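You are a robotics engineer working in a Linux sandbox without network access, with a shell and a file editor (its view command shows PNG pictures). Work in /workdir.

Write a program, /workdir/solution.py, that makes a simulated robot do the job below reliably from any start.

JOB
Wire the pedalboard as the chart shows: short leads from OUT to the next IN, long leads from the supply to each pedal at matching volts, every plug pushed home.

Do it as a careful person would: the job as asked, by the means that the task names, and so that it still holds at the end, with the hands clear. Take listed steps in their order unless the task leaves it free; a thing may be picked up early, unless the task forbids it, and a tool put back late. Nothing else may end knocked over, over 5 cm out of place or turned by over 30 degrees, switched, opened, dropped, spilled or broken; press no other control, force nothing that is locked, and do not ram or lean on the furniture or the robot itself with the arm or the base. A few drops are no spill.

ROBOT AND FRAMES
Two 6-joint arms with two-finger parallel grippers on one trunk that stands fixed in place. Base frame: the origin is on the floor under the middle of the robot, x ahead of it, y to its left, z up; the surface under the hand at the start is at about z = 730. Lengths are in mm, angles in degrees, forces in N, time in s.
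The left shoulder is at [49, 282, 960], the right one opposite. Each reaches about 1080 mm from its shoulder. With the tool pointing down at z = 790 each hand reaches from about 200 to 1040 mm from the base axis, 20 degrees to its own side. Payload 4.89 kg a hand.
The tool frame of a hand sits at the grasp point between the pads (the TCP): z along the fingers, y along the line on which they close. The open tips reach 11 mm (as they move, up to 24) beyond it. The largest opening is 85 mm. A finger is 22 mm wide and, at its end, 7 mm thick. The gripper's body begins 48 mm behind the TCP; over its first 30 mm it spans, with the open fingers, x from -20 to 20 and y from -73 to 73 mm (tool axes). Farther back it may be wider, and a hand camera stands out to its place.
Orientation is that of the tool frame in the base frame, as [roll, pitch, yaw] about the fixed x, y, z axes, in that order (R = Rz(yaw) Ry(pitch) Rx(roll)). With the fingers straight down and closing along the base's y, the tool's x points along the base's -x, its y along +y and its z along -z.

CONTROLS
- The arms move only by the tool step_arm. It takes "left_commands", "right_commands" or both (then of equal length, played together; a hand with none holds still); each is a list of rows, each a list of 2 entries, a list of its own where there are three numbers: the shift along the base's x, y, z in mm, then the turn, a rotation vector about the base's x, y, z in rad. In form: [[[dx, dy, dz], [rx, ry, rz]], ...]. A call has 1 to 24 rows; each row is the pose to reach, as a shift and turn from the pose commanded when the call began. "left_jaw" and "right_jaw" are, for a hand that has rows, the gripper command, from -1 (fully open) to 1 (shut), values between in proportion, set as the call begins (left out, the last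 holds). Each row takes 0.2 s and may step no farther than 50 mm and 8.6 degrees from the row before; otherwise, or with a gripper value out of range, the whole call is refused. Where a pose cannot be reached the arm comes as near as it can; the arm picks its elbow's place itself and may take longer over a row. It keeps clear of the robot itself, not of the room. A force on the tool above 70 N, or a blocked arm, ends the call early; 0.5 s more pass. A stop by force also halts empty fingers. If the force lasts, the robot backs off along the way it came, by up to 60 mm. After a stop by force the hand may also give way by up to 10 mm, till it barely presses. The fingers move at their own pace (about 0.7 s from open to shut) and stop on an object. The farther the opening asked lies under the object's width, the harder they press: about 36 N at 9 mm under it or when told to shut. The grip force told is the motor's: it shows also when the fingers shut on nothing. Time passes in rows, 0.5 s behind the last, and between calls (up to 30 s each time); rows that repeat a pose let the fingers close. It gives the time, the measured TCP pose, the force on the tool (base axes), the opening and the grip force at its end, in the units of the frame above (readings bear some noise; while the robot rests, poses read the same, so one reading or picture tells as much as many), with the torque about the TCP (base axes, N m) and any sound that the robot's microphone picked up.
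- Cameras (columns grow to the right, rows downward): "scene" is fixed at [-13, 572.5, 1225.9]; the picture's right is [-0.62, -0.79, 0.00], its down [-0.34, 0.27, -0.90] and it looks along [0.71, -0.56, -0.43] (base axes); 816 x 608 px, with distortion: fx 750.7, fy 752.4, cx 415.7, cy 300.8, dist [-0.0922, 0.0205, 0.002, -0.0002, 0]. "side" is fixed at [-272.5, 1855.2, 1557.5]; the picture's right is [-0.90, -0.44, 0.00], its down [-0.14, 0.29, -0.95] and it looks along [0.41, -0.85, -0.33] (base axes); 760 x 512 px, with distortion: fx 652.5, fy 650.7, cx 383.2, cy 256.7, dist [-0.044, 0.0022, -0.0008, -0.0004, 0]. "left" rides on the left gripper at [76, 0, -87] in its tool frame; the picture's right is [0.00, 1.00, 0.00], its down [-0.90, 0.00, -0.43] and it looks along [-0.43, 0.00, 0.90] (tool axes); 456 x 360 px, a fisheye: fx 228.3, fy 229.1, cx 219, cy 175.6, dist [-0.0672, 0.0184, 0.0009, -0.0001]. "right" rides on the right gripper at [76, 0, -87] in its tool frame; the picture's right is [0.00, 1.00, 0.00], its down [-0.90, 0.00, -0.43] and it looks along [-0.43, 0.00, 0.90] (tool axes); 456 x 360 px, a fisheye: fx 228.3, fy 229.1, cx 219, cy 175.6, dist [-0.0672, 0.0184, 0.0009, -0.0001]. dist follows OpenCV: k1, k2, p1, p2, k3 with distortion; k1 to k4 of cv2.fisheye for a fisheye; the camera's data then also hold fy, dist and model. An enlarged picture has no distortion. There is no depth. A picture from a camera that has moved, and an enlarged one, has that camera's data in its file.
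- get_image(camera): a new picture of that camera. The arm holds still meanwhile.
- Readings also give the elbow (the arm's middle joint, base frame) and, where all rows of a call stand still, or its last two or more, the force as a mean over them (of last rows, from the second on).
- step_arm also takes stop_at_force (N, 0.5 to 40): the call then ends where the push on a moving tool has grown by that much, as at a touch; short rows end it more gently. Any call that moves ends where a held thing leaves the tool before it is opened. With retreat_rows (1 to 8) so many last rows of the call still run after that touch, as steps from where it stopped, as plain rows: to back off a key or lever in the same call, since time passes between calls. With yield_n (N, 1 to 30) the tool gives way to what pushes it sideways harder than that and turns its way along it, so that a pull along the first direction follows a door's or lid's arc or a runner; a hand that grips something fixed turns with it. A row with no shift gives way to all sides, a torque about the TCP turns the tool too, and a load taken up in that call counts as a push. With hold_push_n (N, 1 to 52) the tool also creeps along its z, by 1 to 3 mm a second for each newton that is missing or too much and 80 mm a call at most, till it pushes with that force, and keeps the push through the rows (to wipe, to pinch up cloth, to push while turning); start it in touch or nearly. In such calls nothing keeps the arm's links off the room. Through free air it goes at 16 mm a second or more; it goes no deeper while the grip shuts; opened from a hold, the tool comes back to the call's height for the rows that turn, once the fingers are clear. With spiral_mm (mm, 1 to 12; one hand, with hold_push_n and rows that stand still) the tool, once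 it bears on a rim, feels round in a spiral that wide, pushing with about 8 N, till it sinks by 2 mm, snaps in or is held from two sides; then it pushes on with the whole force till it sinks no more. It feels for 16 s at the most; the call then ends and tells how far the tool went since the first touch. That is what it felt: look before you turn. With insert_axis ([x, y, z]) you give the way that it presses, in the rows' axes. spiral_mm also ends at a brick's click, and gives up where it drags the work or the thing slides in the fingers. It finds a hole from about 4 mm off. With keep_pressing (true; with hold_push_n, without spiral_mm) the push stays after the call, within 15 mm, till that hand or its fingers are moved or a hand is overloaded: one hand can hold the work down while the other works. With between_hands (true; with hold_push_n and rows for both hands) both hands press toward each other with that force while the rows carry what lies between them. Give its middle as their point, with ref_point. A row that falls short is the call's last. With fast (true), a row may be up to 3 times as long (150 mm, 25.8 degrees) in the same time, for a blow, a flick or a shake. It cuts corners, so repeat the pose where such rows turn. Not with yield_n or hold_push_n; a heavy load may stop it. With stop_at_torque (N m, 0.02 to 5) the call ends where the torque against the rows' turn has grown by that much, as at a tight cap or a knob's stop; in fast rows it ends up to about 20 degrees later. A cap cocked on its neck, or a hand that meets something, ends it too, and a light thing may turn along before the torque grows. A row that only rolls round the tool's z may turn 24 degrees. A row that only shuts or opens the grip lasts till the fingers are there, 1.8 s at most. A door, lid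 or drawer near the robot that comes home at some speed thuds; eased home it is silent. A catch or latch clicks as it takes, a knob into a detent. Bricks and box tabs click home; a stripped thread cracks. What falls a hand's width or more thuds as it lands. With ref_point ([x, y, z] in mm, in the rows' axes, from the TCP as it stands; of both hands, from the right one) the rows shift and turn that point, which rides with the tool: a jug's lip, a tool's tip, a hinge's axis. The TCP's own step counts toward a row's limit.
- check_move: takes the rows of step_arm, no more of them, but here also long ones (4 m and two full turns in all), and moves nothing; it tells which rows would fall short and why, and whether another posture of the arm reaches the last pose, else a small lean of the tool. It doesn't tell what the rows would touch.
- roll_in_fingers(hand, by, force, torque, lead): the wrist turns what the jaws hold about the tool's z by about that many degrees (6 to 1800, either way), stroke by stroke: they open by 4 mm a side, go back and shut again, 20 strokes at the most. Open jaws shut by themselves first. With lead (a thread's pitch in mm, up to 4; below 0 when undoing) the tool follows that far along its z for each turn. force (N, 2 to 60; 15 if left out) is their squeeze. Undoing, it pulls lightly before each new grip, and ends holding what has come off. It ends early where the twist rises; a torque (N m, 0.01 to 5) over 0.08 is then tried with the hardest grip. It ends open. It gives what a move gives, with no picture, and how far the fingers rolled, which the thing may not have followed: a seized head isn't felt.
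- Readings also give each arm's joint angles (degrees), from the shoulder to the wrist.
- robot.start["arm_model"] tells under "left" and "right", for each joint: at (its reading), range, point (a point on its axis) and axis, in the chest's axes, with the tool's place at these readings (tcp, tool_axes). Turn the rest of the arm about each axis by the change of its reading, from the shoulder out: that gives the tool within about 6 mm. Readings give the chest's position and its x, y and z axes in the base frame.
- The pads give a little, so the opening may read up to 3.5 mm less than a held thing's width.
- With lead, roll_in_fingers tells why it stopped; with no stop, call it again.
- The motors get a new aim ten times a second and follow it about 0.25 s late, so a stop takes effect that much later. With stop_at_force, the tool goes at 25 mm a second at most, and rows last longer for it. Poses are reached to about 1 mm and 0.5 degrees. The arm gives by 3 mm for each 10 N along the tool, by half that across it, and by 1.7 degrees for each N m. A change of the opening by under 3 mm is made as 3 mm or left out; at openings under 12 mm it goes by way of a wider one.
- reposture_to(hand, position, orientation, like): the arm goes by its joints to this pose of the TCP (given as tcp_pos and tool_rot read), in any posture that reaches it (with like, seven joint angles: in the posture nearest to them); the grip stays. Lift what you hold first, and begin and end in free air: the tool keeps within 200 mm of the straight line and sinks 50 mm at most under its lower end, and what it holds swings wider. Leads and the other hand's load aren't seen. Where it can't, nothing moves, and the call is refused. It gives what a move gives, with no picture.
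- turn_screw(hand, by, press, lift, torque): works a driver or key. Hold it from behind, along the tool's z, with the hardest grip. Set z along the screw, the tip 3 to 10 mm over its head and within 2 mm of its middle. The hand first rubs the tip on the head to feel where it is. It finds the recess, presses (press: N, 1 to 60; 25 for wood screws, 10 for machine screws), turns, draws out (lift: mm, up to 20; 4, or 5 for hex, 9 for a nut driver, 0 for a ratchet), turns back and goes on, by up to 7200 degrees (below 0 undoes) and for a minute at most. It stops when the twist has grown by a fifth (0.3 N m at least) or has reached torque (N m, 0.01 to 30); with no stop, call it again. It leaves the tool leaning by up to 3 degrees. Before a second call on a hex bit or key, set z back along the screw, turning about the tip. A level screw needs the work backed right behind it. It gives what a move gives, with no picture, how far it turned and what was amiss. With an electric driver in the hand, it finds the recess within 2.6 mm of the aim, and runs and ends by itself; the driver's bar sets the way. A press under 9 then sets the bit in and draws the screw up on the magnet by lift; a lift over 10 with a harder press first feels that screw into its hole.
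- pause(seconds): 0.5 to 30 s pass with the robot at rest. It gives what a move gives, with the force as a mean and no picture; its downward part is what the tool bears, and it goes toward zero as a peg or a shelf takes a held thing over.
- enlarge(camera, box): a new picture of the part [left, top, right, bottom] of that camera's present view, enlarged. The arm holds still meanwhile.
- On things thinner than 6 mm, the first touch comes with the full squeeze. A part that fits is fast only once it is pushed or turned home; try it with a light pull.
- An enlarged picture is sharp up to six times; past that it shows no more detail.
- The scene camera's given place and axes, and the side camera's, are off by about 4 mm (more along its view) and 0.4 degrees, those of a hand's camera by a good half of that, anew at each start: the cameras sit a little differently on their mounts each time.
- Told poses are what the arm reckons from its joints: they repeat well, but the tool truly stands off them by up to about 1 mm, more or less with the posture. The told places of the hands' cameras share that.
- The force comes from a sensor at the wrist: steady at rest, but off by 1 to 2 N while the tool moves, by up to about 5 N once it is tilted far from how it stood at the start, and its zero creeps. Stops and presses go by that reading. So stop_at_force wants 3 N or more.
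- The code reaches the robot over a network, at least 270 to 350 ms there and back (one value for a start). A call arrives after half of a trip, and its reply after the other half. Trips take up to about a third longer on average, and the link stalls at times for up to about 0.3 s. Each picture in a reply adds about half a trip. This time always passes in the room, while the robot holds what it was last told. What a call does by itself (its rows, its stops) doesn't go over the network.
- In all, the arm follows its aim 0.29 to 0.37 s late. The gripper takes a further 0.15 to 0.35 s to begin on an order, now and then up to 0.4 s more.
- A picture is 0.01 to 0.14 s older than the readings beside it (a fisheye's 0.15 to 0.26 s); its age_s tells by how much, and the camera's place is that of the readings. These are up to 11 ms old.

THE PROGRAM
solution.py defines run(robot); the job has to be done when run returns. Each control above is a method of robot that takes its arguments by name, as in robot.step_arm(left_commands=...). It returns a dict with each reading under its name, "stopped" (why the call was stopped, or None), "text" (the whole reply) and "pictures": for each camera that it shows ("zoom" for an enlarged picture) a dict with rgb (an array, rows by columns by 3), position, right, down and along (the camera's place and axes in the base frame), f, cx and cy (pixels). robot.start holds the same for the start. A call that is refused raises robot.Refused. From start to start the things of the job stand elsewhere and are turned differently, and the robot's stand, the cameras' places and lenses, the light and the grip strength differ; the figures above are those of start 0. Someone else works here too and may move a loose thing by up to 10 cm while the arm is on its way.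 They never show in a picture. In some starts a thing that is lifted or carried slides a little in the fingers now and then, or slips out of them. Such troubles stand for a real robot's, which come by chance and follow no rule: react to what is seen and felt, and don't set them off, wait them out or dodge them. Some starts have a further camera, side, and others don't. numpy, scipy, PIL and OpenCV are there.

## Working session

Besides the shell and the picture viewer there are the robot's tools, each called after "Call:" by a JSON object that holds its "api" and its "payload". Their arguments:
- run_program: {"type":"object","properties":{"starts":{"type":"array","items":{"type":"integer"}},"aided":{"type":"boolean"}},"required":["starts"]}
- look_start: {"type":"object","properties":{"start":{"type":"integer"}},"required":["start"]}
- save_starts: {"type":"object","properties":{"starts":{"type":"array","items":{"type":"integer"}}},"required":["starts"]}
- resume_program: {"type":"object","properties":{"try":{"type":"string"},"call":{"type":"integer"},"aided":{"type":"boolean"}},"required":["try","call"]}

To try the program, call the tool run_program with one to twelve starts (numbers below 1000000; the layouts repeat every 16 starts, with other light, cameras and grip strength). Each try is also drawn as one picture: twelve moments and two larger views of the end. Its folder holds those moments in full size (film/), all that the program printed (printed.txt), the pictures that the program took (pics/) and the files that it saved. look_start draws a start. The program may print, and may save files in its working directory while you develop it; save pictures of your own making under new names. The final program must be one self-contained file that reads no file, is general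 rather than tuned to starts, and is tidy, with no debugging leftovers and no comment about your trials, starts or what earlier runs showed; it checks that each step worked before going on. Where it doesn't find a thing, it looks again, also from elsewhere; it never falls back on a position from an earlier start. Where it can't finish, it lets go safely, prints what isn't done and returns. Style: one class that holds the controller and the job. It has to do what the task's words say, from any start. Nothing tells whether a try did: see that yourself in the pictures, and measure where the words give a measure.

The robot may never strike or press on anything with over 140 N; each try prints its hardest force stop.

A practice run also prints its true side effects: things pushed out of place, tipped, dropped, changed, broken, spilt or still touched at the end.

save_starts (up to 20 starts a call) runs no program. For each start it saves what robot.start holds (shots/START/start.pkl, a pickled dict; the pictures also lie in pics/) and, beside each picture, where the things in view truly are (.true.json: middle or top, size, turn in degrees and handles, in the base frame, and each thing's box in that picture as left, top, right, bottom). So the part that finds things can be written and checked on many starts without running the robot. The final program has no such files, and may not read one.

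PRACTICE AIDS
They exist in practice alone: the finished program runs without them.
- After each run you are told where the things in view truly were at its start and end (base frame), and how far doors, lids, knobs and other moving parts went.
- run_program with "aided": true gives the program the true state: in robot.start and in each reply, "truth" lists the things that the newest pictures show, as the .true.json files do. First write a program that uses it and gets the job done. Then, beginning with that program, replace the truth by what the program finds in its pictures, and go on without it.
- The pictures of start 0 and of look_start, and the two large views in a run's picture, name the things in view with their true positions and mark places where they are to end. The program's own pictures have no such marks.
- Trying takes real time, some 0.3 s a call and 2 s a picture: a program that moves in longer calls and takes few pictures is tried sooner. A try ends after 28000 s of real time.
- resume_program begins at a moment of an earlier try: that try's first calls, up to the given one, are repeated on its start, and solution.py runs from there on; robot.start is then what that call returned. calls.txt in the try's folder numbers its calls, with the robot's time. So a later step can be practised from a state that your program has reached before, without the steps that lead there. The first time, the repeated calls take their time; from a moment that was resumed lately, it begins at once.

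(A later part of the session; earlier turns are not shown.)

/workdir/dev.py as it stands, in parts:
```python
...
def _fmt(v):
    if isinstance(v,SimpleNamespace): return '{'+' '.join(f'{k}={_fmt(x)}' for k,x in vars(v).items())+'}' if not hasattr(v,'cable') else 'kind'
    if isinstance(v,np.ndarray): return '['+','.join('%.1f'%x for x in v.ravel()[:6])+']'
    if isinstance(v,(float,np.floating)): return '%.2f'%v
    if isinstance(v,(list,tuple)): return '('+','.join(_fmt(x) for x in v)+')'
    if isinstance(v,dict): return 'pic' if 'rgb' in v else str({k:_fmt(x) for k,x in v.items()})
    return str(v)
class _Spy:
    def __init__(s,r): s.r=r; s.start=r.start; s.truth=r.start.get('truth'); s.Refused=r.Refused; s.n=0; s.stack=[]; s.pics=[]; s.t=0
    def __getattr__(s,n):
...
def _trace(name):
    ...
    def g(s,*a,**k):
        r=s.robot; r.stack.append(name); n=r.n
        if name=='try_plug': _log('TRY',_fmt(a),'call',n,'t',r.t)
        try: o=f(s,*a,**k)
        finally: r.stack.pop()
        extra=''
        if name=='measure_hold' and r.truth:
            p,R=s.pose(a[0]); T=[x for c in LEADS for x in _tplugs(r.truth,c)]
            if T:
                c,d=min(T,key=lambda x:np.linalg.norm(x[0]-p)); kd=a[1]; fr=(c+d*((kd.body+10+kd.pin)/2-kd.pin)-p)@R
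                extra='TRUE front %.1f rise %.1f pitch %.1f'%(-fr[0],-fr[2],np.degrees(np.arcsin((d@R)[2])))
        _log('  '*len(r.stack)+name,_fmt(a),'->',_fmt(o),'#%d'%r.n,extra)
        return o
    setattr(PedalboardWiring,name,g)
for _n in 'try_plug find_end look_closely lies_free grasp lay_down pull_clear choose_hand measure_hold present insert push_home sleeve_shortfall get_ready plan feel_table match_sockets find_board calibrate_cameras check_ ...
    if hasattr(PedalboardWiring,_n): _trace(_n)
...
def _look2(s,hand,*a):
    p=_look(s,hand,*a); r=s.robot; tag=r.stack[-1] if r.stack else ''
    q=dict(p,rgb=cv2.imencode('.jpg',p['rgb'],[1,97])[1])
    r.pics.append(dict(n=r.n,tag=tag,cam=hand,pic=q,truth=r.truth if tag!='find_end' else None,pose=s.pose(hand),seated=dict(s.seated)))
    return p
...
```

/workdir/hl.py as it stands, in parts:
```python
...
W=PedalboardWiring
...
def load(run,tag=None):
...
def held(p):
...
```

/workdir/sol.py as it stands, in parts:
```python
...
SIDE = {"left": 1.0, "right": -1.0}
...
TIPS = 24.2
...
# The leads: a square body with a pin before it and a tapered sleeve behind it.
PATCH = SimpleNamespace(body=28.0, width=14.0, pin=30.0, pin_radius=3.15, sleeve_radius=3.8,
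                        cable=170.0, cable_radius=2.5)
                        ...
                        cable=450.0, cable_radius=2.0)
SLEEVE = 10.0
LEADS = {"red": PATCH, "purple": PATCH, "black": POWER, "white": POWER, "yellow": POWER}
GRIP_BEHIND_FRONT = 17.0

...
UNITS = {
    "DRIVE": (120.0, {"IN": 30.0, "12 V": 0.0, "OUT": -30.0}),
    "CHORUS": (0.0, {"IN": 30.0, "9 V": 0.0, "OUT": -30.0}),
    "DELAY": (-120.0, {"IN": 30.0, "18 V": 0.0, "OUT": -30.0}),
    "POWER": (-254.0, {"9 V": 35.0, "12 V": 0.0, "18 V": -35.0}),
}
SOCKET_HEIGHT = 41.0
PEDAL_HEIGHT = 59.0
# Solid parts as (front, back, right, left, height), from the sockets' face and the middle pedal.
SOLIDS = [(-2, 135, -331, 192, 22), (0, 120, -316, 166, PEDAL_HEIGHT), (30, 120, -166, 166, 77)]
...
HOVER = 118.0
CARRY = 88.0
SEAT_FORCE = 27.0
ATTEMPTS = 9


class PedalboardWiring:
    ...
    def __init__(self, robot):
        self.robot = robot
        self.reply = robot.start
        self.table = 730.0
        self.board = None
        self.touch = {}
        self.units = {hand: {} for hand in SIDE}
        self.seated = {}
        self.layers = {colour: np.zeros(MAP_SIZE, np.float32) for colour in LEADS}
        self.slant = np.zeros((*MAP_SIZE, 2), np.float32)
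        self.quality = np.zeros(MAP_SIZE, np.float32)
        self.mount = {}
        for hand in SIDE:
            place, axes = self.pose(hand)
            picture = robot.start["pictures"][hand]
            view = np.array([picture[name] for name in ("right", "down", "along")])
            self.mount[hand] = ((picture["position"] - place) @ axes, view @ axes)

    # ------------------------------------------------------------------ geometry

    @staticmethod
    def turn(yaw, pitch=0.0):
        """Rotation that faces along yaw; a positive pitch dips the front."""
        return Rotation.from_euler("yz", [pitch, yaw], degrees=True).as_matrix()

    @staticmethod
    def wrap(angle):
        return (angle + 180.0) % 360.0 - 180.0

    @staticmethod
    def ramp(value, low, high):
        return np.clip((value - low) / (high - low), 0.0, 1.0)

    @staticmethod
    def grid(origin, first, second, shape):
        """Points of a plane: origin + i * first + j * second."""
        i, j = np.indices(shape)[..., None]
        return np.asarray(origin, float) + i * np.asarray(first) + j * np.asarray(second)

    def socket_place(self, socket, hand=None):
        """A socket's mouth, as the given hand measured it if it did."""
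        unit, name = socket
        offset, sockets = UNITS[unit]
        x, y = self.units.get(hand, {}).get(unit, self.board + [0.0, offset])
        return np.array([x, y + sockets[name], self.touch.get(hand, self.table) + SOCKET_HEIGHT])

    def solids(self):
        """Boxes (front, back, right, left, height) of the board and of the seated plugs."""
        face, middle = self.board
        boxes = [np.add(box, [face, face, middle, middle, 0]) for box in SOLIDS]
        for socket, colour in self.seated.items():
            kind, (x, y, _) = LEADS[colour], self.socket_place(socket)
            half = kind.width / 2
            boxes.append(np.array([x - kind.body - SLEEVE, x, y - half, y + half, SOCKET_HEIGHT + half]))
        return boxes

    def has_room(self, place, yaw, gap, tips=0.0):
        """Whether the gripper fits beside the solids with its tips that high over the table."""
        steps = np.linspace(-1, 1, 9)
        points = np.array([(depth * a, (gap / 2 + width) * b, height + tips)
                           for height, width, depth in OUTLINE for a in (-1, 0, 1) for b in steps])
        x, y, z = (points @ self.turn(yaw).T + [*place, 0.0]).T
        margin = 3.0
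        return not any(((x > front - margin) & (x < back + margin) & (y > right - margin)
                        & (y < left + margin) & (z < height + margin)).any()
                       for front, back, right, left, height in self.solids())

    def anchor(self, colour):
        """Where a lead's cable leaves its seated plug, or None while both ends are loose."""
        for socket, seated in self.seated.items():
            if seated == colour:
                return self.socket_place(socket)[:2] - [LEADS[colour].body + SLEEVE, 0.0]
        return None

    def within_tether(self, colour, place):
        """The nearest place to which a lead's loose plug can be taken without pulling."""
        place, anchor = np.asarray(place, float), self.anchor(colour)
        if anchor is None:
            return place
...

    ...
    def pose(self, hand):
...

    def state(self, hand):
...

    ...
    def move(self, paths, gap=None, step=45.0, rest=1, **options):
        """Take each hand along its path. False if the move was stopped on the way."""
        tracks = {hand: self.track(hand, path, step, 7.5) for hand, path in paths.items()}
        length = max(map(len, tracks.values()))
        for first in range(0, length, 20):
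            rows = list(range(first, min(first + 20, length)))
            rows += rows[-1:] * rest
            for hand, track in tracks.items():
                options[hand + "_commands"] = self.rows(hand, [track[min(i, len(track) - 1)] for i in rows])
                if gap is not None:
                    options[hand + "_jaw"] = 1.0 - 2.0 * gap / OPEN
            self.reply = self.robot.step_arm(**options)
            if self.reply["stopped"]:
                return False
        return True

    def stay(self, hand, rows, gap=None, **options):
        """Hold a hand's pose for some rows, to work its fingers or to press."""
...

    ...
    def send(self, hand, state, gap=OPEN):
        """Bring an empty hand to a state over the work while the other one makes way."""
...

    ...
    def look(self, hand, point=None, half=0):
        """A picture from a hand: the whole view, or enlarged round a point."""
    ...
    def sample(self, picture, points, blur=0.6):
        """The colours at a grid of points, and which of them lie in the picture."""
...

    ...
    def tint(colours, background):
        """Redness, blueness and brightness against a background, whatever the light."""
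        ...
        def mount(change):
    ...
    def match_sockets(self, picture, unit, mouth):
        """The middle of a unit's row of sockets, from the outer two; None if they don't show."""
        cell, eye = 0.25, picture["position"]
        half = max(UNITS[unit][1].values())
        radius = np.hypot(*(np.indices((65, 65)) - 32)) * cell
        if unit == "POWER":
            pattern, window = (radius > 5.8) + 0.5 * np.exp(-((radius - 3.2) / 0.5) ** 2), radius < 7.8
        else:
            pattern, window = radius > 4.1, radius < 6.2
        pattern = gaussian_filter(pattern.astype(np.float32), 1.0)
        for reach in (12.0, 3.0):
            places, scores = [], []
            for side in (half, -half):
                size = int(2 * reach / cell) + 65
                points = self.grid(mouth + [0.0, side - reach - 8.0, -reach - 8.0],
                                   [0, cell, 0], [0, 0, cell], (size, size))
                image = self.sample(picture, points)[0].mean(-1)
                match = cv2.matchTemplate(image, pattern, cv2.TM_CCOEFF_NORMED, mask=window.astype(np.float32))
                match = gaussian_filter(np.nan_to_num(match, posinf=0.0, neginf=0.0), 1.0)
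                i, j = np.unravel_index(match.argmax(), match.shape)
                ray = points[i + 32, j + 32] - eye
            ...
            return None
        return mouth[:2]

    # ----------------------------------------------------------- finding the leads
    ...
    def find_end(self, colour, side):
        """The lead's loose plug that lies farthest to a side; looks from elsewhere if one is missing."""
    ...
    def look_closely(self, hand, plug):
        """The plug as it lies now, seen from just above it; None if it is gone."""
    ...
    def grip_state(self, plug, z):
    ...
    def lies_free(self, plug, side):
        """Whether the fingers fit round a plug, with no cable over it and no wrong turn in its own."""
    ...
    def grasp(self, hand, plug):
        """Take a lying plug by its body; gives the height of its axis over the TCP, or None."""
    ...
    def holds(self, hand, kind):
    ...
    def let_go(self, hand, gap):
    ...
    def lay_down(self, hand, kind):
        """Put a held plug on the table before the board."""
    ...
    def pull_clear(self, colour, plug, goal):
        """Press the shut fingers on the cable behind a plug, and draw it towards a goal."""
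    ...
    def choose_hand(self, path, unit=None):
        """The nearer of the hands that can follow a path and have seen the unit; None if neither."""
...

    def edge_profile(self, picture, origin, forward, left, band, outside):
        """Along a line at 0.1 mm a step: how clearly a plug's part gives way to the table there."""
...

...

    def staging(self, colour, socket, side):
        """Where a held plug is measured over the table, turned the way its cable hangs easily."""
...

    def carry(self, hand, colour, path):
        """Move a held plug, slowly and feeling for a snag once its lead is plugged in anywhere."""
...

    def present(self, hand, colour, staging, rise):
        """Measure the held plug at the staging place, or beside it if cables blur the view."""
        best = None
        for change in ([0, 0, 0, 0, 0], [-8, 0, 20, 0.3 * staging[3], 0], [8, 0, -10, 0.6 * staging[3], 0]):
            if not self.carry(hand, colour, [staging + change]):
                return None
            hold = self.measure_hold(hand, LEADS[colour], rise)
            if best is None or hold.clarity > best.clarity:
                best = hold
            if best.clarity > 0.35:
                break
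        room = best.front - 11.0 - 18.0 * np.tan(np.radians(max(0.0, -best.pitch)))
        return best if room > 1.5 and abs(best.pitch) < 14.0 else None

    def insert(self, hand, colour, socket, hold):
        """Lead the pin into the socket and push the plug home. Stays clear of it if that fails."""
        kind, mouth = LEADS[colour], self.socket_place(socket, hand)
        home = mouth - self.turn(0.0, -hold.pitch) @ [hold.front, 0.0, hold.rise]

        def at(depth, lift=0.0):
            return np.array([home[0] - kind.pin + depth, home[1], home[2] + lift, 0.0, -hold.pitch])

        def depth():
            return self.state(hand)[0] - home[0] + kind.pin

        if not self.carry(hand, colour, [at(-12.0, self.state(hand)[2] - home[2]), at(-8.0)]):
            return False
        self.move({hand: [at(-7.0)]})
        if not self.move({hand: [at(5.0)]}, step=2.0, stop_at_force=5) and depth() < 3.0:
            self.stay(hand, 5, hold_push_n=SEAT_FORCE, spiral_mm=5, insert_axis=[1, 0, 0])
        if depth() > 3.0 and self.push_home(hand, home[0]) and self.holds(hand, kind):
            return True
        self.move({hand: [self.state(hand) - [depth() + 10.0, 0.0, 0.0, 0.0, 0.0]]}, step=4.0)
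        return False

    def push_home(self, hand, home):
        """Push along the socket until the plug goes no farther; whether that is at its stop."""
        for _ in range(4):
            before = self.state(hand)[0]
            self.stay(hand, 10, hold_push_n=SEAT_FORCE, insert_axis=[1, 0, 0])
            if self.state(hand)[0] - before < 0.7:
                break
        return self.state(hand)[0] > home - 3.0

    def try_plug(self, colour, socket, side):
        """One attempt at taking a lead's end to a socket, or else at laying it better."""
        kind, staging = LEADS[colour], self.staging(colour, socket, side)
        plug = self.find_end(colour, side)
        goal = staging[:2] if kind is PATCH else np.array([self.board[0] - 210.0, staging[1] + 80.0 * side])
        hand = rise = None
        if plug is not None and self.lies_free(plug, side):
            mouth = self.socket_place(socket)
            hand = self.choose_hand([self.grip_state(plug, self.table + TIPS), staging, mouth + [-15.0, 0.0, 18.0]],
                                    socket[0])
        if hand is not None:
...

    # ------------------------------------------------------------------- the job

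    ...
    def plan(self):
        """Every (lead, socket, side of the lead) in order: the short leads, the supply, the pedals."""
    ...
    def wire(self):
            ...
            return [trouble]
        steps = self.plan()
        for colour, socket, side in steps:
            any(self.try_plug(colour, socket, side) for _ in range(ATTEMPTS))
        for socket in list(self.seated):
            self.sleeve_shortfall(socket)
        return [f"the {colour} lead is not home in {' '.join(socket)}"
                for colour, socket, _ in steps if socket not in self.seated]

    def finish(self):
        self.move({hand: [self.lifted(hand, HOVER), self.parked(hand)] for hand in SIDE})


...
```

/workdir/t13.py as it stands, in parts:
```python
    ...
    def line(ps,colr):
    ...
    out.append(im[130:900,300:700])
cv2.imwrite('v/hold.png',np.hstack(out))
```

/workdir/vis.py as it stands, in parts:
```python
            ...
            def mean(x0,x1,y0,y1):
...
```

View /workdir/v/seat.png

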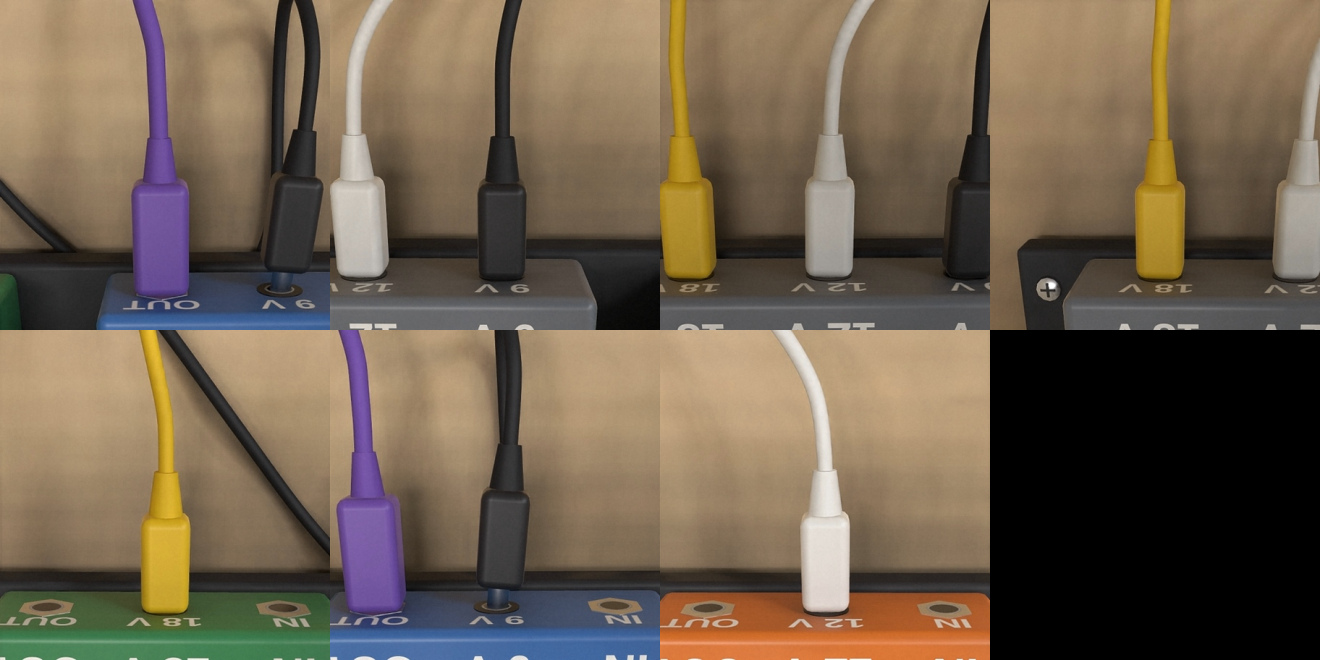

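```bash
cd /workdir && cp sol.py sol_v1.py && python3 - <<'EOF'
s=open('sol.py').read()
def rep(a,b,new):
    global s
    i=s.index(a); j=s.index(b,i); s=s[:i]+new+s[j:]
rep('PATCH = SimpleNamespace','SLEEVE = 10.0','''PATCH = SimpleNamespace(body=28.0, width=14.0, pin=30.0, pin_radius=3.15, cable=170.0, cable_radius=2.4, push=40.0)
POWER = SimpleNamespace(body=24.0, width=12.0, pin=10.0, pin_radius=2.5, cable=450.0, cable_radius=2.0, push=24.0)
''')
s=s.replace('GRIP_BEHIND_FRONT = 17.0','GRIP_BEHIND_FRONT = 18.0')
s=s.replace('''SEAT_FORCE = 27.0
ATTEMPTS = 9
''','''ATTEMPTS = 6
ROUNDS = 3
''')
s=s.replace('''        self.seated = {}
        self.layers''','''        self.seated = {}
        self.snapped = False
        self.layers''')
s=s.replace('''            self.reply = self.robot.step_arm(**options)
            if self.reply["stopped"]:''','''            self.step(options)
            if self.reply["stopped"]:''')
s=s.replace('''        self.reply = self.robot.step_arm(**options)

    def reaches''','''        self.step(options)

    def step(self, options):
        self.reply = self.robot.step_arm(**options)
        self.snapped |= "snap" in str(self.reply.get("heard"))

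    def reaches''')
s=s.replace("        return mouth[:2]\n","        return mouth[:2] - [SOCKET_RECESS, 0.0]\n")
s=s.replace("SOCKET_HEIGHT = 41.0\n","SOCKET_HEIGHT = 41.0\nSOCKET_RECESS = 1.0\n")
rep('    def edge_profile','    def staging','''    @staticmethod
    def plug_edges(kind):
        """Edges that show from behind and above: along and above the body's front, lane, table's side."""
        half = kind.width / 2
        return {"sleeve": (0.6 - kind.body - SLEEVE, -1.2, (kind.cable_radius + 0.05, 2.65), -1),
                "rear": (2.3 - kind.body, -half, (4.3, half - 1.0), -1),
                "front": (-0.6, half, (kind.pin_radius + 0.6, half - 1.6), 1),
                "tip": (kind.pin + 1.0 + 2.0 * (kind.pin_radius - 2.3), 0.0, (0.0, 0.8), 1)}

    def edge_strength(self, picture, origin, axes, lane, table_side, at):
        """How clearly an edge crosses two lanes along the first axis, at distances from an origin.

        With a table's side (1 ahead, -1 behind) only edges against the bare table count.
        """
        along = np.arange(-45.0, 75.0, 0.1)
        lanes = [self.grid(origin + axes @ [along[0], side * lane[0], 0.0], 0.1 * axes[:, 0],
                           side * (lane[1] - lane[0]) / 4 * axes[:, 1], (len(along), 5)) for side in (-1, 1)]
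        colours = self.sample(picture, np.concatenate(lanes, 1))[0].mean(1)
        change = np.linalg.norm(gaussian_filter1d(np.log(colours + 8.0), 4.0, axis=0, order=1), axis=1)
        strength = np.tanh(10.0 * change)
        if table_side:
            table = np.median(picture["rgb"][:60], (0, 1))
            red, blue, light = self.tint(gaussian_filter1d(colours, 3.0, axis=0), table)
            bare = self.ramp(np.hypot(red, blue), 0.25, 0.15) * self.ramp(light, -1.2, -0.8)
            strength *= np.roll(bare, -11 * table_side)
        return np.interp(at, along, gaussian_filter1d(strength, 3.0))

    def measure_hold(self, hand, kind, rise):
        """How a plug sits in the fingers, given the height of its axis over the TCP at the grip.

        Gives the body's front ahead of and above the TCP, the plug's pitch, and how clearly it showed.
        """
        place, axes = self.pose(hand)
        axes = axes * [-1.0, 1.0, -1.0]
        picture = self.look(hand, place + axes @ [3.0, 0.0, rise], 66)
        eye = (picture["position"] - place) @ axes
        front, pitch = np.meshgrid(np.arange(4.0, 30.0, 0.1), np.arange(-25.0, 25.1, 0.5))
        cos, sin = np.cos(np.radians(pitch)), np.sin(np.radians(pitch))
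        height = rise - front * sin
        strengths = {}
        for name, (along, above, lane, table_side) in self.plug_edges(kind).items():
            x, z = front + along * cos + above * sin, height - along * sin + above * cos
            seen_at = eye[0] + (x - eye[0]) * (rise + above - eye[2]) / (z - eye[2])
            origin = place + axes @ [0.0, 0.0, rise + above]
            strengths[name] = self.edge_strength(picture, origin, axes, lane, table_side, seen_at)
        best = np.unravel_index((sum(strengths.values()) - 0.0006 * pitch ** 2).argmax(), front.shape)
        clarity = min(strengths["front"][best], strengths["tip"][best],
                      max(strengths["rear"][best], strengths["sleeve"][best]))
        return SimpleNamespace(front=front[best], rise=height[best], pitch=pitch[best], clarity=clarity)

''')
s=s.replace("            if best.clarity > 0.35:","            if best.clarity > 0.22:")
rep('    def insert','    # ------------------------------------------------------------------- the job','''    def insert(self, hand, colour, socket, hold):
        """Feel the pin into the socket and push the plug home. Draws back if that fails."""
        kind, mouth = LEADS[colour], self.socket_place(socket, hand)
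        home = mouth - self.turn(0.0, -hold.pitch) @ [hold.front, 0.0, hold.rise]

        def at(depth, lift, shift=0.0):
            return np.array([home[0] - kind.pin + depth, home[1] + shift, home[2] + lift, 0.0, -hold.pitch])

        def depth():
            return self.state(hand)[0] - home[0] + kind.pin

        if not self.carry(hand, colour, [at(-10.0, self.state(hand)[2] - home[2]), at(-7.0, 0.0)]):
            return False
        self.snapped, rim, lift = False, None, 0.0
        for up, shift in PROBES:
            if rim is not None:
                self.move({hand: [self.state(hand) - [4.0, 0, 0, 0, 0], at(rim - 4.0, lift + up, shift)]}, step=4.0)
            blocked = not self.move({hand: [at(6.0, lift + up, shift)]}, step=2.0, stop_at_force=5)
            if not blocked or depth() > (3.0 if rim is None else rim + 2.5):
                if self.push_home(hand, kind, home[0]):
                    return True
                break
            if rim is None:
                # The camera leaves open where on its line of sight the tip is; the touch tells.
                rim = depth()
                lift = np.clip(-rim, -6.0, 6.0)
        self.move({hand: [self.state(hand) - [depth() + 10.0, 0.0, 0.0, 0.0, 0.0]]}, step=4.0)
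        return False

    def push_home(self, hand, kind, home):
        """Push along the socket until the plug snaps in, then ease off; whether it is at its stop."""
        for force in (kind.push, kind.push, kind.push + 10.0):
            self.stay(hand, 12, hold_push_n=force, insert_axis=[1, 0, 0])
            if self.snapped:
                break
        self.stay(hand, 9, hold_push_n=2, insert_axis=[1, 0, 0])
        shortfall = home - self.state(hand)[0]
        return self.holds(hand, kind) and shortfall < (7.0 if self.snapped else 1.5)

    def take(self, colour, socket, side, stubborn):
        """Pick up a lead's end, or else lay it better. Gives the hand and the plug's rise, or None."""
        kind, staging = LEADS[colour], self.staging(colour, socket, side)
        plug = self.find_end(colour, side)
        hand = None
        if plug is not None and self.lies_free(plug, side):
            mouth = self.socket_place(socket)
            hand = self.choose_hand([self.grip_state(plug, self.table + TIPS), staging, mouth + [-15.0, 0.0, 18.0]],
                                    socket[0])
        if hand is not None:
            plug = self.look_closely(hand, plug)
            if plug is None:
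                return None
            if self.lies_free(plug, side):
                rise = self.grasp(hand, plug)
                if rise is not None:
                    return hand, rise
                if not stubborn:
                    return None
        goal = staging[:2] if kind is PATCH else np.array([self.board[0] - 210.0, staging[1] + 80.0 * side])
        self.pull_clear(colour, plug, goal)
        return None

    def try_plug(self, colour, socket, side, stubborn):
        """One attempt at taking a lead's end to a socket."""
        taken = self.take(colour, socket, side, stubborn)
        if taken is None:
            return False
        hand, rise = taken
        kind, staging = LEADS[colour], self.staging(colour, socket, side)
        lifted = self.lifted(hand, CARRY)
        out = self.within_tether(colour, [min(lifted[0], staging[0]), lifted[1]])
        if self.carry(hand, colour, [lifted, (*out, *staging[2:])]):
            for _ in range(2):
                hold = self.present(hand, colour, staging, rise)
                if hold is None:
                    break
                if self.insert(hand, colour, socket, hold):
                    self.let_go(hand, kind.width + 5.0)
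                    self.seated[socket] = colour
                    return True
                self.carry(hand, colour, [self.lifted(hand, CARRY)])
        self.lay_down(hand, kind)
        return False

    # ------------------------------------------------------------------ checking

    def inspect(self, hand, unit, plugs):
        """For a unit's sockets, how far the plugs stand out beyond their stops; None where none shows."""
        x, y = self.units[hand][unit]
        self.send(hand, np.array([x + 25.0, y, self.table + HOVER]))
        picture = self.look(hand, np.array([x - 22.0, y, self.touch[hand] + SOCKET_HEIGHT]), 62)
        shortfalls, found = np.arange(-3.0, 25.0, 0.1), {}
        for socket, colour in plugs.items():
            kind, mouth = LEADS[colour], self.socket_place(socket, hand)
            edges = self.plug_edges(kind)
            sleeve, rear, front = (
                self.edge_strength(picture, mouth + [along, 0.0, above], np.eye(3), lane, 0, -shortfalls)
                for along, above, lane, _ in (edges[name] for name in ("sleeve", "rear", "front")))
            best = (0.5 * sleeve + rear + front).argmax()
            found[socket] = shortfalls[best] if min(rear[best], front[best]) > 0.2 else None
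        return found

    def push_again(self, hand, socket, colour, shortfall):
        """Take hold of a plug that sits in its socket and push it home."""
        kind, mouth = LEADS[colour], self.socket_place(socket, hand)
        grip = mouth + [-shortfall - GRIP_BEHIND_FRONT, 0.0, TIPS - 3.0]
        self.move({hand: [(*grip[:2], self.table + HOVER), grip + [0.0, 0.0, 25.0]]}, kind.width + 5.0, rest=4)
        self.move({hand: [grip]}, step=3.0, stop_at_force=6)
        if self.state(hand)[2] < grip[2] + 5.0:
            self.stay(hand, 5, 0.0)
            if self.holds(hand, kind):
                self.snapped = False
                self.push_home(hand, kind, grip[0] + shortfall)
        self.let_go(hand, kind.width + 5.0)

    def check(self, steps):
        """Look at every socket and push home what stands out. Gives the steps that aren't done."""
        shortfalls = {}
        for unit, (offset, _) in UNITS.items():
            hand = max((hand for hand in SIDE if unit in self.units[hand]),
                       key=lambda hand: SIDE[hand] * (self.board[1] + offset))
            plugs = {socket: colour for colour, socket, _ in steps if socket[0] == unit}
            for again in (True, True, False):
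                found = self.inspect(hand, unit, plugs)
                short = [socket for socket in plugs if found[socket] is not None and found[socket] > HOME]
                if not (short and again):
                    break
                for socket in short:
                    self.push_again(hand, socket, plugs[socket], found[socket])
            shortfalls.update(found)
        self.seated = {socket: colour for colour, socket, _ in steps if shortfalls[socket] is not None}
        return [step for step in steps if step[1] not in self.seated or shortfalls[step[1]] > HOME]

''')
s=s.replace('''ROUNDS = 3
''','''ROUNDS = 3
HOME = 1.5
# Where a pin feels for its socket, one after the other: upward and leftward of the best guess.
PROBES = [(0, 0), (0, 0), (2, 0), (-2, 0), (0, 1.5), (0, -1.5), (4, 0), (-4, 0)]
''')
rep('        steps = self.plan()\n        for colour, socket, side in steps:','    def finish','''        steps = self.plan()
        for _ in range(ROUNDS):
            for colour, socket, side in steps:
                if socket not in self.seated:
                    any(self.try_plug(colour, socket, side, attempt % 2 == 1) for attempt in range(ATTEMPTS))
            undone = self.check(steps)
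            if not undone:
                break
        return [f"the {colour} lead is not home in {' '.join(socket)}" for colour, socket, _ in undone]

''')
open('sol.py','w').write(s)
d=open('dev.py').read()
d=d.replace("sleeve_shortfall get_ready","inspect push_again check take get_ready").replace(" check_plug reseat","")
d=d.replace("'TRUE front %.1f rise %.1f pitch %.1f'%(-fr[0],-fr[2],np.degrees(np.arcsin((d@R)[2])))","'TRUE front %.1f rise %.1f pitch %.1f'%(-fr[0],-fr[2],np.degrees(np.arcsin((d@R)[2])))")
d=d.replace("if isinstance(v,dict): return 'pic' if 'rgb' in v else str({k:_fmt(x) for k,x in v.items()})","if isinstance(v,dict): return 'pic' if 'rgb' in v else '{'+' '.join(f'{_fmt(k)}:{_fmt(x)}' for k,x in v.items())+'}'")
d=d.replace("try: o=f(s,*a,**k)","r.args=a if name=='measure_hold' else None\n        try: o=f(s,*a,**k)")
d=d.replace("seated=dict(s.seated)))","seated=dict(s.seated),rise=r.args[2] if r.args else None))")
d=d.replace("s.pics=[]; s.t=0","s.pics=[]; s.t=0; s.args=None")
open('dev.py','w').write(d)
EOF
cat > t16.py <<'EOF'
from hl import *
import sys,re
w=W.__new__(W); res={}
for run in sys.argv[1:]:
    L,P=load(run,'measure_hold')
    rises={int(m[2]):float(m[1]) for m in re.finditer(r'measure_hold \(\w+,kind,([-\d.]+)\).*#(\d+)',open(f'runs/{run}/log.txt').read())}
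    for p in P:
        col,f,r,pi,y=held(p); kd=LEADS[col]
        if abs(y)>2.5: continue
        w.pose=lambda h:p['pose']; w.look=lambda *a:p['pic']
        o=w.measure_hold('left',kd,rises[p['n']])
        tip=lambda f,r,pi:np.array([f+kd.pin*np.cos(np.radians(pi)),r-kd.pin*np.sin(np.radians(pi))])
        res.setdefault(col,[]).append([o.front-f,o.rise-r,o.pitch-pi,*(tip(o.front,o.rise,o.pitch)-tip(f,r,pi)),o.clarity,o.front])
for col,R in res.items():
    R=np.array(R); print(col,len(R),'dfront drise dpitch dtipx dtipz clar front'); print('  mean',R.mean(0),'\n  std ',R.std(0),'\n  min ',R.min(0),'\n  max ',R.max(0))
EOF
python3 t16.py 011_start16
cat > t17.py <<'EOF'
from hl import *
L,P=load('011_start16','sleeve_shortfall')
w=W.__new__(W); w.board=L['board']-[1,0]; w.units={h:{u:v-[1,0] for u,v in d.items()} for h,d in L['units'].items()}; w.touch=L['touch']; w.table=L['table']; w.send=lambda *a:True
for p,(sock,col) in zip(P,P[0]['seated'].items()):
    w.look=lambda *a:p['pic']
    print(sock,col,w.inspect('left',sock[0],{s:c for s,c in {**{(sock[0],n):'red' for n in UNITS[sock[0]][1]},**p['seated']}.items() if s[0]==sock[0]}))
EOF
python3 t17.py | sed 's/np.float64//g; s/\([0-9]\.[0-9]\)[0-9]*/\1/g'
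```

```text
red 93 dfront drise dpitch dtipx dtipz clar front
  mean [-0.05  0.36 -1.53 -0.13  1.16  0.4  14.97] 
  std  [1.27 1.62 4.12 1.35 3.2  0.13 1.44] 
  min  [ -2.72  -4.92 -15.    -3.74  -3.78   0.    12.9 ] 
  max  [ 4.55  5.55  2.13  4.53 13.31  0.74 21.  ]
purple 63 dfront drise dpitch dtipx dtipz clar front
  mean [ 0.88 -1.05 -1.1   0.86 -0.47  0.21 15.38] 
  std  [2.1  2.38 3.11 2.06 2.08 0.17 1.7 ] 
  min  [ -2.13  -6.18 -13.    -2.15  -5.74   0.    12.7 ] 
  max  [ 5.46  1.98  4.1   5.44  4.44  0.51 18.9 ]
black 2 dfront drise dpitch dtipx dtipz clar front
  mean [ 0.21  0.05  3.56  0.25 -0.57  0.22 16.45] 
  std  [0.37 0.29 3.06 0.33 0.24 0.22 0.65] 
  min  [-0.16 -0.24  0.5  -0.08 -0.82  0.01 15.8 ] 
  max  [ 0.59  0.34  6.62  0.59 -0.33  0.44 17.1 ]
white 4 dfront drise dpitch dtipx dtipz clar front
  mean [ 0.95 -0.23 -1.5   0.96  0.03  0.22 15.9 ] 
  std  [0.43 0.68 1.32 0.43 0.77 0.09 0.  ] 
  min  [ 0.21 -0.95 -3.71  0.21 -0.79  0.16 15.9 ] 
  max  [ 1.28  0.55 -0.2   1.28  0.99  0.37 15.9 ]
yellow 5 dfront drise dpitch dtipx dtipz clar front
  mean [-0.29  1.49 -0.58 -0.3   1.59  0.21 14.54] 
  std  [0.74 1.14 1.44 0.74 1.34 0.16 1.35] 
  min  [-1.13 -0.4  -3.41 -1.13 -0.52  0.   13.1 ] 
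  max  [ 0.93  2.88  0.7   0.93  3.47  0.39 16.4 ]
('CHORUS', 'OUT') purple {('CHORUS', 'IN'): None, ('CHORUS', '9 V'): None, ('CHORUS', 'OUT'): None}
('POWER', '9 V') black {('POWER', '9 V'): (-0.9), ('POWER', '12 V'): None, ('POWER', '18 V'): None}
('POWER', '12 V') white {('POWER', '9 V'): None, ('POWER', '12 V'): None, ('POWER', '18 V'): None}
('POWER', '18 V') yellow {('POWER', '9 V'): (2.1), ('POWER', '12 V'): None, ('POWER', '18 V'): (0.7)}
('DELAY', '18 V') yellow {('DELAY', 'IN'): (10.0), ('DELAY', '18 V'): (-0.8), ('DELAY', 'OUT'): None}
('CHORUS', '9 V') black {('CHORUS', 'IN'): None, ('CHORUS', '9 V'): None, ('CHORUS', 'OUT'): None}
('DRIVE', '12 V') white {('DRIVE', 'IN'): None, ('DRIVE', '12 V'): (-0.3), ('DRIVE', 'OUT'): None}
```

```bash
cd /workdir && cat > t17.py <<'EOF'
from hl import *
L,P=load('011_start16','sleeve_shortfall')
w=W.__new__(W); w.board=L['board']-[1,0]; w.units={h:{u:v-[1,0] for u,v in d.items()} for h,d in L['units'].items()}; w.touch=L['touch']; w.table=L['table']; w.send=lambda *a:True
sf=np.arange(-6,12,0.1); out=[]
for p,(sock,col) in zip(P,P[0]['seated'].items()):
    kind=LEADS[col]; mouth=w.socket_place(sock,'left'); row=[]
    for name in ('sleeve','rear','front'):
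        along,above,lane,_=w.plug_edges(kind)[name]
        s=w.edge_strength(p['pic'],mouth+[along,0,above],np.eye(3),lane,0,-sf); row+=[sf[s.argmax()],s.max()]
    print(sock,col,mouth,np.array(row))
    im=w.sample(p['pic'],w.grid(mouth+[5,-10,kind.width/2],[-0.1,0,0],[0,0.1,0],(550,200)))[0].astype(np.uint8)[...,::-1].copy()
    for k in range(0,550,50): cv2.line(im,(0,k),(12,k),(0,255,0))
    out.append(im)
cv2.imwrite('v/seat.png',np.hstack(out))
EOF
python3 t17.py
```

```text
('CHORUS', 'OUT') purple [724.31  62.59 771.2 ] [-3.9   0.04  0.2   0.21 -4.1   0.57]
('POWER', '9 V') black [ 724.58 -126.47  771.2 ] [-5.9   0.24 -0.7   0.29 -1.7   0.76]
('POWER', '12 V') white [ 724.58 -161.47  771.2 ] [-3.4   0.05  0.6   0.16  0.8   0.84]
('POWER', '18 V') yellow [ 724.58 -196.47  771.2 ] [0.7  0.45 0.9  0.3  0.5  0.74]
('DELAY', '18 V') yellow [723.8  -27.41 771.2 ] [-0.7   0.57 -2.5   0.32 -1.1   0.72]
('CHORUS', '9 V') black [724.31  92.59 771.2 ] [-5.    0.61  4.1   0.19 -1.6   0.77]
('DRIVE', '12 V') white [723.42 212.62 771.2 ] [-0.1   0.38  1.    0.42 -0.5   0.91]
```

View /workdir/v/seat.png

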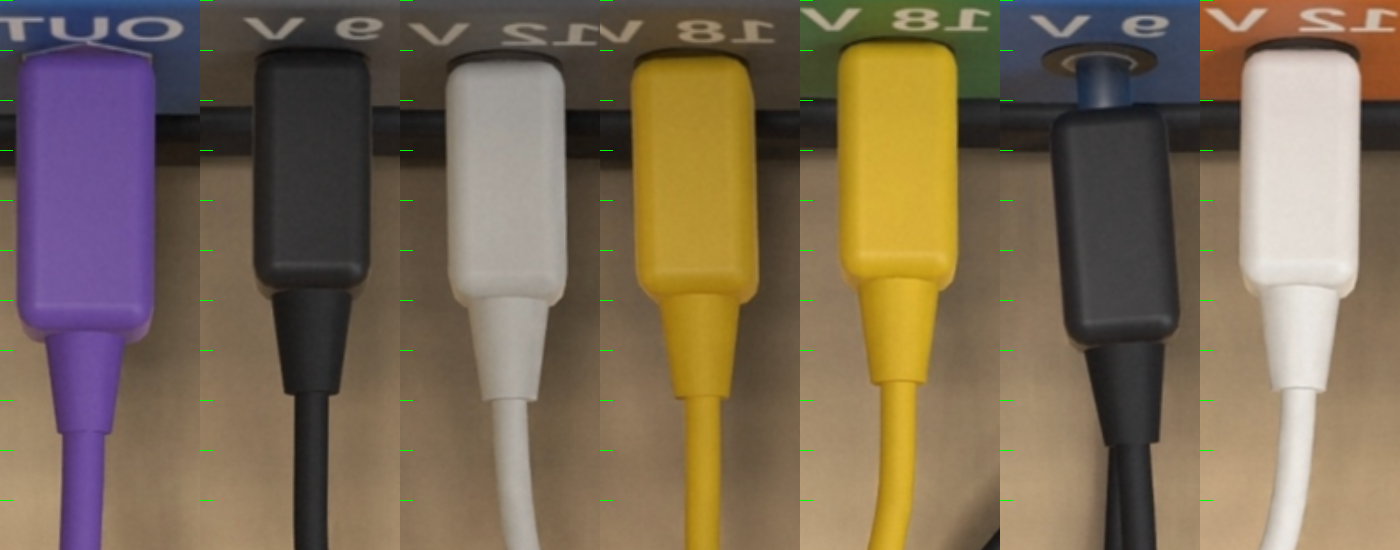

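```bash
cd /workdir && cat > t18.py <<'EOF'
from hl import *
import re
L,P=load('011_start16')
print([(t['name'][:9],t['centre']) for p in P[-7:][::3] for t in p['truth'] if t['name'].endswith('plug') and t['centre'][2]>760])
w=W.__new__(W); run='011_start16'
rises={int(m[2]):float(m[1]) for m in re.finditer(r'measure_hold \(\w+,kind,([-\d.]+)\).*#(\d+)',open(f'runs/{run}/log.txt').read())}
out=[]
for p in P:
    if p['tag']!='measure_hold': continue
    col,f,r,pi,y=held(p); kd=LEADS[col]
    w.pose=lambda h:p['pose']; w.look=lambda *a:p['pic']
    o=w.measure_hold('left',kd,rises[p['n']])
    if (abs(o.pitch-pi)>5 or abs(o.front-f)>3 or o.clarity<0.1):
        pl,R=p['pose']; A=R*[-1,1,-1]
        im=w.sample(p['pic'],w.grid(pl+A@[56,10,r],-0.2*A[:,0],-0.2*A[:,1],(450,100)))[0].astype(np.uint8)[...,::-1].copy()
        for i,t in enumerate(['%d'%p['n'],'f%.0f/%.0f'%(o.front,f),'r%.0f/%.0f'%(o.rise,r),'p%.0f/%.0f'%(o.pitch,pi),'c%.2f'%o.clarity]): cv2.putText(im,t,(0,12+13*i),0,0.42,(0,255,0))
        out.append(im)
print(len(out)); cv2.imwrite('v/hold.png',np.hstack(out[::max(1,len(out)//14)][:15]))
EOF
python3 t18.py
```

```text
[('purple pa', [720.0, 61.0, 771.0]), ('black pow', [706.0, 94.0, 771.0]), ('black pow', [711.0, -126.0, 771.0]), ('white pow', [711.0, 212.0, 771.0]), ('white pow', [711.0, -162.0, 771.0]), ('yellow po', [712.0, -28.0, 772.0]), ('yellow po', [711.0, -198.0, 771.0]), ('purple pa', [720.0, 61.0, 771.0]), ('black pow', [706.0, 94.0, 771.0]), ('black pow', [711.0, -126.0, 771.0]), ('white pow', [711.0, 212.0, 771.0]), ('white pow', [711.0, -162.0, 771.0]), ('yellow po', [712.0, -28.0, 772.0]), ('yellow po', [711.0, -198.0, 771.0]), ('purple pa', [720.0, 61.0, 771.0]), ('black pow', [706.0, 94.0, 771.0]), ('black pow', [711.0, -126.0, 771.0]), ('white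 pow', [711.0, 212.0, 771.0]), ('white pow', [711.0, -162.0, 771.0]), ('yellow po', [712.0, -28.0, 772.0]), ('yellow po', [711.0, -198.0, 771.0])]
41
```

View /workdir/v/hold.png

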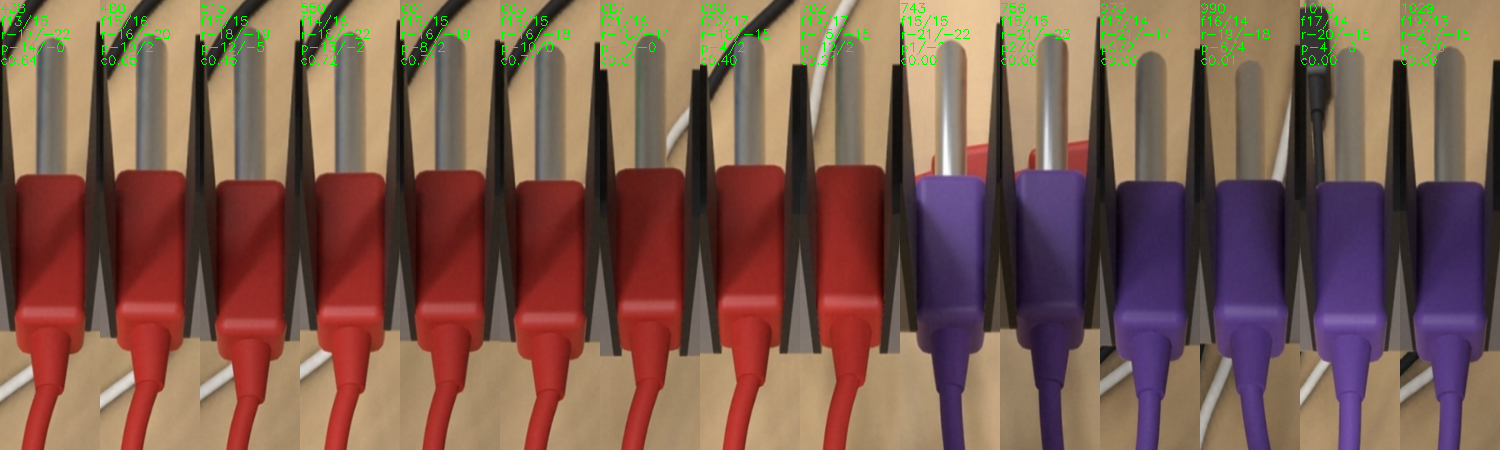

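```bash
cd /workdir && python3 - <<'EOF'
s=open('sol.py').read()
def rep(a,b,new):
    global s
    i=s.index(a); j=s.index(b,i); s=s[:i]+new+s[j:]
s=s.replace('"IN": 30.0','"IN": 31.0').replace('"OUT": -30.0','"OUT": -31.0').replace('{"9 V": 35.0, "12 V": 0.0, "18 V": -35.0}','{"9 V": 36.0, "12 V": 0.0, "18 V": -36.0}')
s=s.replace("SOCKET_RECESS = 1.0","SOCKET_RECESS = 1.3")
s=s.replace('''        x, y = self.units.get(hand, {}).get(unit, self.board + [0.0, offset])
        return np.array([x, y + sockets[name], self.touch.get(hand, self.table) + SOCKET_HEIGHT])''',
'''        seen = self.units.get(hand) or {unit: self.board + [0.0, offset]}
        x, y = np.mean([place[0] for place in seen.values()]), seen[unit][1] + sockets[name]
        return np.array([x, y, self.touch.get(hand, self.table) + SOCKET_HEIGHT])''')
rep('    @staticmethod\n    def plug_edges','    def staging','''    def edge_strength(self, picture, origin, axes, lane, table_side, at):
        """How clearly a plug gives way to the table (1 ahead, -1 behind) in two lanes along an axis."""
        along = np.arange(-45.0, 75.0, 0.1)
        lanes = [self.grid(origin + axes @ [along[0], side * lane[0], 0.0], 0.1 * axes[:, 0],
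                           side * (lane[1] - lane[0]) / 4 * axes[:, 1], (len(along), 5)) for side in (-1, 1)]
        colours = self.sample(picture, np.concatenate(lanes, 1))[0].mean(1)
        change = np.linalg.norm(gaussian_filter1d(np.log(colours + 8.0), 4.0, axis=0, order=1), axis=1)
        table = np.median(picture["rgb"][:60], (0, 1))
        red, blue, light = self.tint(gaussian_filter1d(colours, 3.0, axis=0), table)
        bare = self.ramp(np.hypot(red, blue), 0.35, 0.2) * self.ramp(light, -1.3, -0.9)
        return np.interp(at, along, gaussian_filter1d(np.tanh(14.0 * change) * np.roll(bare, -11 * table_side), 3.0))

    def measure_hold(self, picture, kind, rise):
        """How a plug sits in the fingers, from a picture in the hand's axes and its rise at the grip.

        Gives the body's front ahead of and above the TCP, and the plug's pitch.
        """
        half, eye = kind.width / 2, picture["position"]
        edges = [(0.6 - kind.body - SLEEVE, -1.2, (kind.cable_radius + 0.05, 2.65), -1, 0.5),
                 (2.3 - kind.body, -half, (4.2, half - 1.2), -1, 0.7),
                 (-0.6, half, (kind.pin_radius + 0.6, half - 1.6), 1, 1.0),
                 (kind.pin + 2.0 * kind.pin_radius - 3.6, 0.0, (0.0, 0.9), 1, 1.0)]
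        front, pitch = np.meshgrid(np.arange(4.0, 30.0, 0.1), np.arange(-25.0, 25.1, 0.5))
        cos, sin = np.cos(np.radians(pitch)), np.sin(np.radians(pitch))
        height, score = rise - front * sin, -0.0006 * pitch ** 2
        for along, above, lane, table_side, weight in edges:
            x, z = front + along * cos + above * sin, height - along * sin + above * cos
            seen_at = eye[0] + (x - eye[0]) * (rise + above - eye[2]) / (z - eye[2])
            origin = np.array([0.0, 0.0, rise + above])
            score += weight * self.edge_strength(picture, origin, np.eye(3), lane, table_side, seen_at)
        best = np.unravel_index(score.argmax(), score.shape)
        return SimpleNamespace(front=front[best], rise=height[best], pitch=pitch[best])

''')
# lanes are along the picture's own axes
s=s.replace('''    def edge_strength(self, picture, origin, axes, lane, table_side, at):
        """How clearly a plug gives way to the table (1 ahead, -1 behind) in two lanes along an axis."""''','''    def edge_strength(self, picture, height, lane, table_side, at):
        """How clearly a held plug gives way to the table (1 ahead, -1 behind) in two lanes along it."""''')
s=s.replace('''        lanes = [self.grid(origin + axes @ [along[0], side * lane[0], 0.0], 0.1 * axes[:, 0],
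                           side * (lane[1] - lane[0]) / 4 * axes[:, 1], (len(along), 5)) for side in (-1, 1)]''','''        lanes = [self.grid([along[0], side * lane[0], height], [0.1, 0, 0],
                           [0, side * (lane[1] - lane[0]) / 4, 0], (len(along), 5)) for side in (-1, 1)]''')
s=s.replace('''            origin = np.array([0.0, 0.0, rise + above])
            score += weight * self.edge_strength(picture, origin, np.eye(3), lane, table_side, seen_at)''','''            score += weight * self.edge_strength(picture, rise + above, lane, table_side, seen_at)''')
rep('    def present','    def insert','''    def present(self, hand, colour, staging, rise):
        """Measure the held plug in the median of three views, which leaves out what lies below it."""
        images = []
        for shift in ((0.0, 0.0), (10.0, np.copysign(17.0, -staging[3])), (20.0, 0.0)):
            if not self.carry(hand, colour, [staging + [*shift, 0.0, 0.0, 0.0]]):
                return None
            place, axes = self.pose(hand)
            picture = self.look(hand, place + axes @ [-3.0, 0.0, -rise], 66)
            images.append(picture["rgb"] * (90.0 / picture["rgb"].mean()))
        position, view = self.mount[hand]
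        picture.update(rgb=np.median(images, 0), position=position * [-1, 1, -1], view=view * [-1, 1, -1])
        hold = self.measure_hold(picture, LEADS[colour], rise)
        room = hold.front - 11.0 - 18.0 * np.tan(np.radians(max(0.0, -hold.pitch)))
        return hold if room > 1.0 and abs(hold.pitch) < 16.0 else None

''')
rep('    def inspect','    def push_again','''    def inspect(self, hand, unit, plugs):
        """For a unit's sockets, how far the plugs stand out beyond their stops; None where none shows."""
        x, y = self.units[hand][unit]
        self.send(hand, np.array([x + 42.0, y, self.table + HOVER]))
        picture = self.look(hand, np.array([x - 30.0, y, self.touch[hand] + SOCKET_HEIGHT]), 72)
        return {socket: self.shortfall(picture, self.socket_place(socket, hand), LEADS[colour])
                for socket, colour in plugs.items()}

    def shortfall(self, picture, mouth, kind):
        """Match the outline of a plug's sleeve and shoulders, seen from above, behind a socket."""
        cell, most = 0.2, 20.0
        along, across = np.arange(-SLEEVE - 4.0, 8.0, cell), np.arange(-10.0, 10.1, cell)
        half = np.interp(along, [-SLEEVE, 0.1 - SLEEVE, 0.0, 0.6, 2.0],
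                         [kind.cable_radius, 2.8, 4.0, kind.width / 2 - 0.8, kind.width / 2])
        pattern = gaussian_filter((np.abs(across) < half[:, None]).astype(np.float32), 1.5)
        corner = mouth + [along[0] - kind.body - most, across[0] - 3.0, 0.0]
        shape = np.add(pattern.shape, np.round(np.array([most + 3.0, 6.0]) / cell).astype(int))
        image = np.log(self.sample(picture, self.grid(corner, [cell, 0, 0], [0, cell, 0], shape))[0] + 8.0)
        image -= np.median(image, (0, 1))
        colour = np.median(image[-40:-15, 50:80], (0, 1))
        likeness = np.clip(1.3 * image @ colour / (colour @ colour + 0.01), 0.0, 1.0)
        match = cv2.matchTemplate(likeness, pattern, cv2.TM_CCOEFF_NORMED).max(1)
        return most - cell * match.argmax() if match.max() > 0.6 else None

''')
open('sol.py','w').write(s)
d=open('dev.py').read()
d=d.replace('''            p,R=s.pose(a[0]); T=''','''            p,R=s.pose(r.hand); T=''')
d=d.replace("r.args=a if name=='measure_hold' else None","if name=='present': r.hand=a[0]")
d=d.replace(",rise=r.args[2] if r.args else None","")
d=d.replace("        extra=''\n","        extra=''\n        if name=='measure_hold': r.pics.append(dict(n=r.n,tag='median',cam=r.hand,pic=dict(a[0],rgb=cv2.imencode('.jpg',a[0]['rgb'].clip(0,255).astype(np.uint8),[1,97])[1]),truth=r.truth,pose=s.pose(r.hand),rise=a[2],width=a[1].width,out=vars(o)))\n")
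open('dev.py','w').write(d)
EOF
cat > t17.py <<'EOF'
from hl import *
L,P=load('011_start16','sleeve_shortfall')
w=W.__new__(W); w.board=L['board']-[1.3,0]; w.units={h:{u:v-[1.3,0] for u,v in d.items()} for h,d in L['units'].items()}; w.touch=L['touch']; w.table=L['table']; w.send=lambda *a:True
_m=cv2.matchTemplate
def m(*a):
    o=_m(*a); print('%.2f'%o.max(),end=' '); return o
cv2.matchTemplate=m
for p,(sock,col) in zip(P,P[0]['seated'].items()):
    w.look=lambda *a:p['pic']
    print(sock,col,list(w.inspect('left',sock[0],{s:c for s,c in {**{(sock[0],n):'red' for n in UNITS[sock[0]][1]},**p['seated']}.items() if s[0]==sock[0]}).values()))
EOF
python3 t17.py | sed 's/np.float64//g; s/\(([-0-9]*\.[0-9]\)[0-9]*/\1/g'
```

```text
0.37 0.66 0.98 ('CHORUS', 'OUT') purple [None, (3.8), (-0.6)]
0.94 0.95 0.30 ('POWER', '9 V') black [(-0.6), (-1.0), None]
0.61 0.97 0.88 ('POWER', '12 V') white [(4.1), (-0.8), (0.1)]
0.29 0.77 0.98 ('POWER', '18 V') yellow [None, (-0.8), (-0.4)]
0.24 0.99 0.55 ('DELAY', '18 V') yellow [None, (-1.0), None]
0.41 0.93 0.94 ('CHORUS', '9 V') black [None, (5.7), (-0.4)]
0.41 0.98 0.54 ('DRIVE', '12 V') white [None, (-0.8), None]
```

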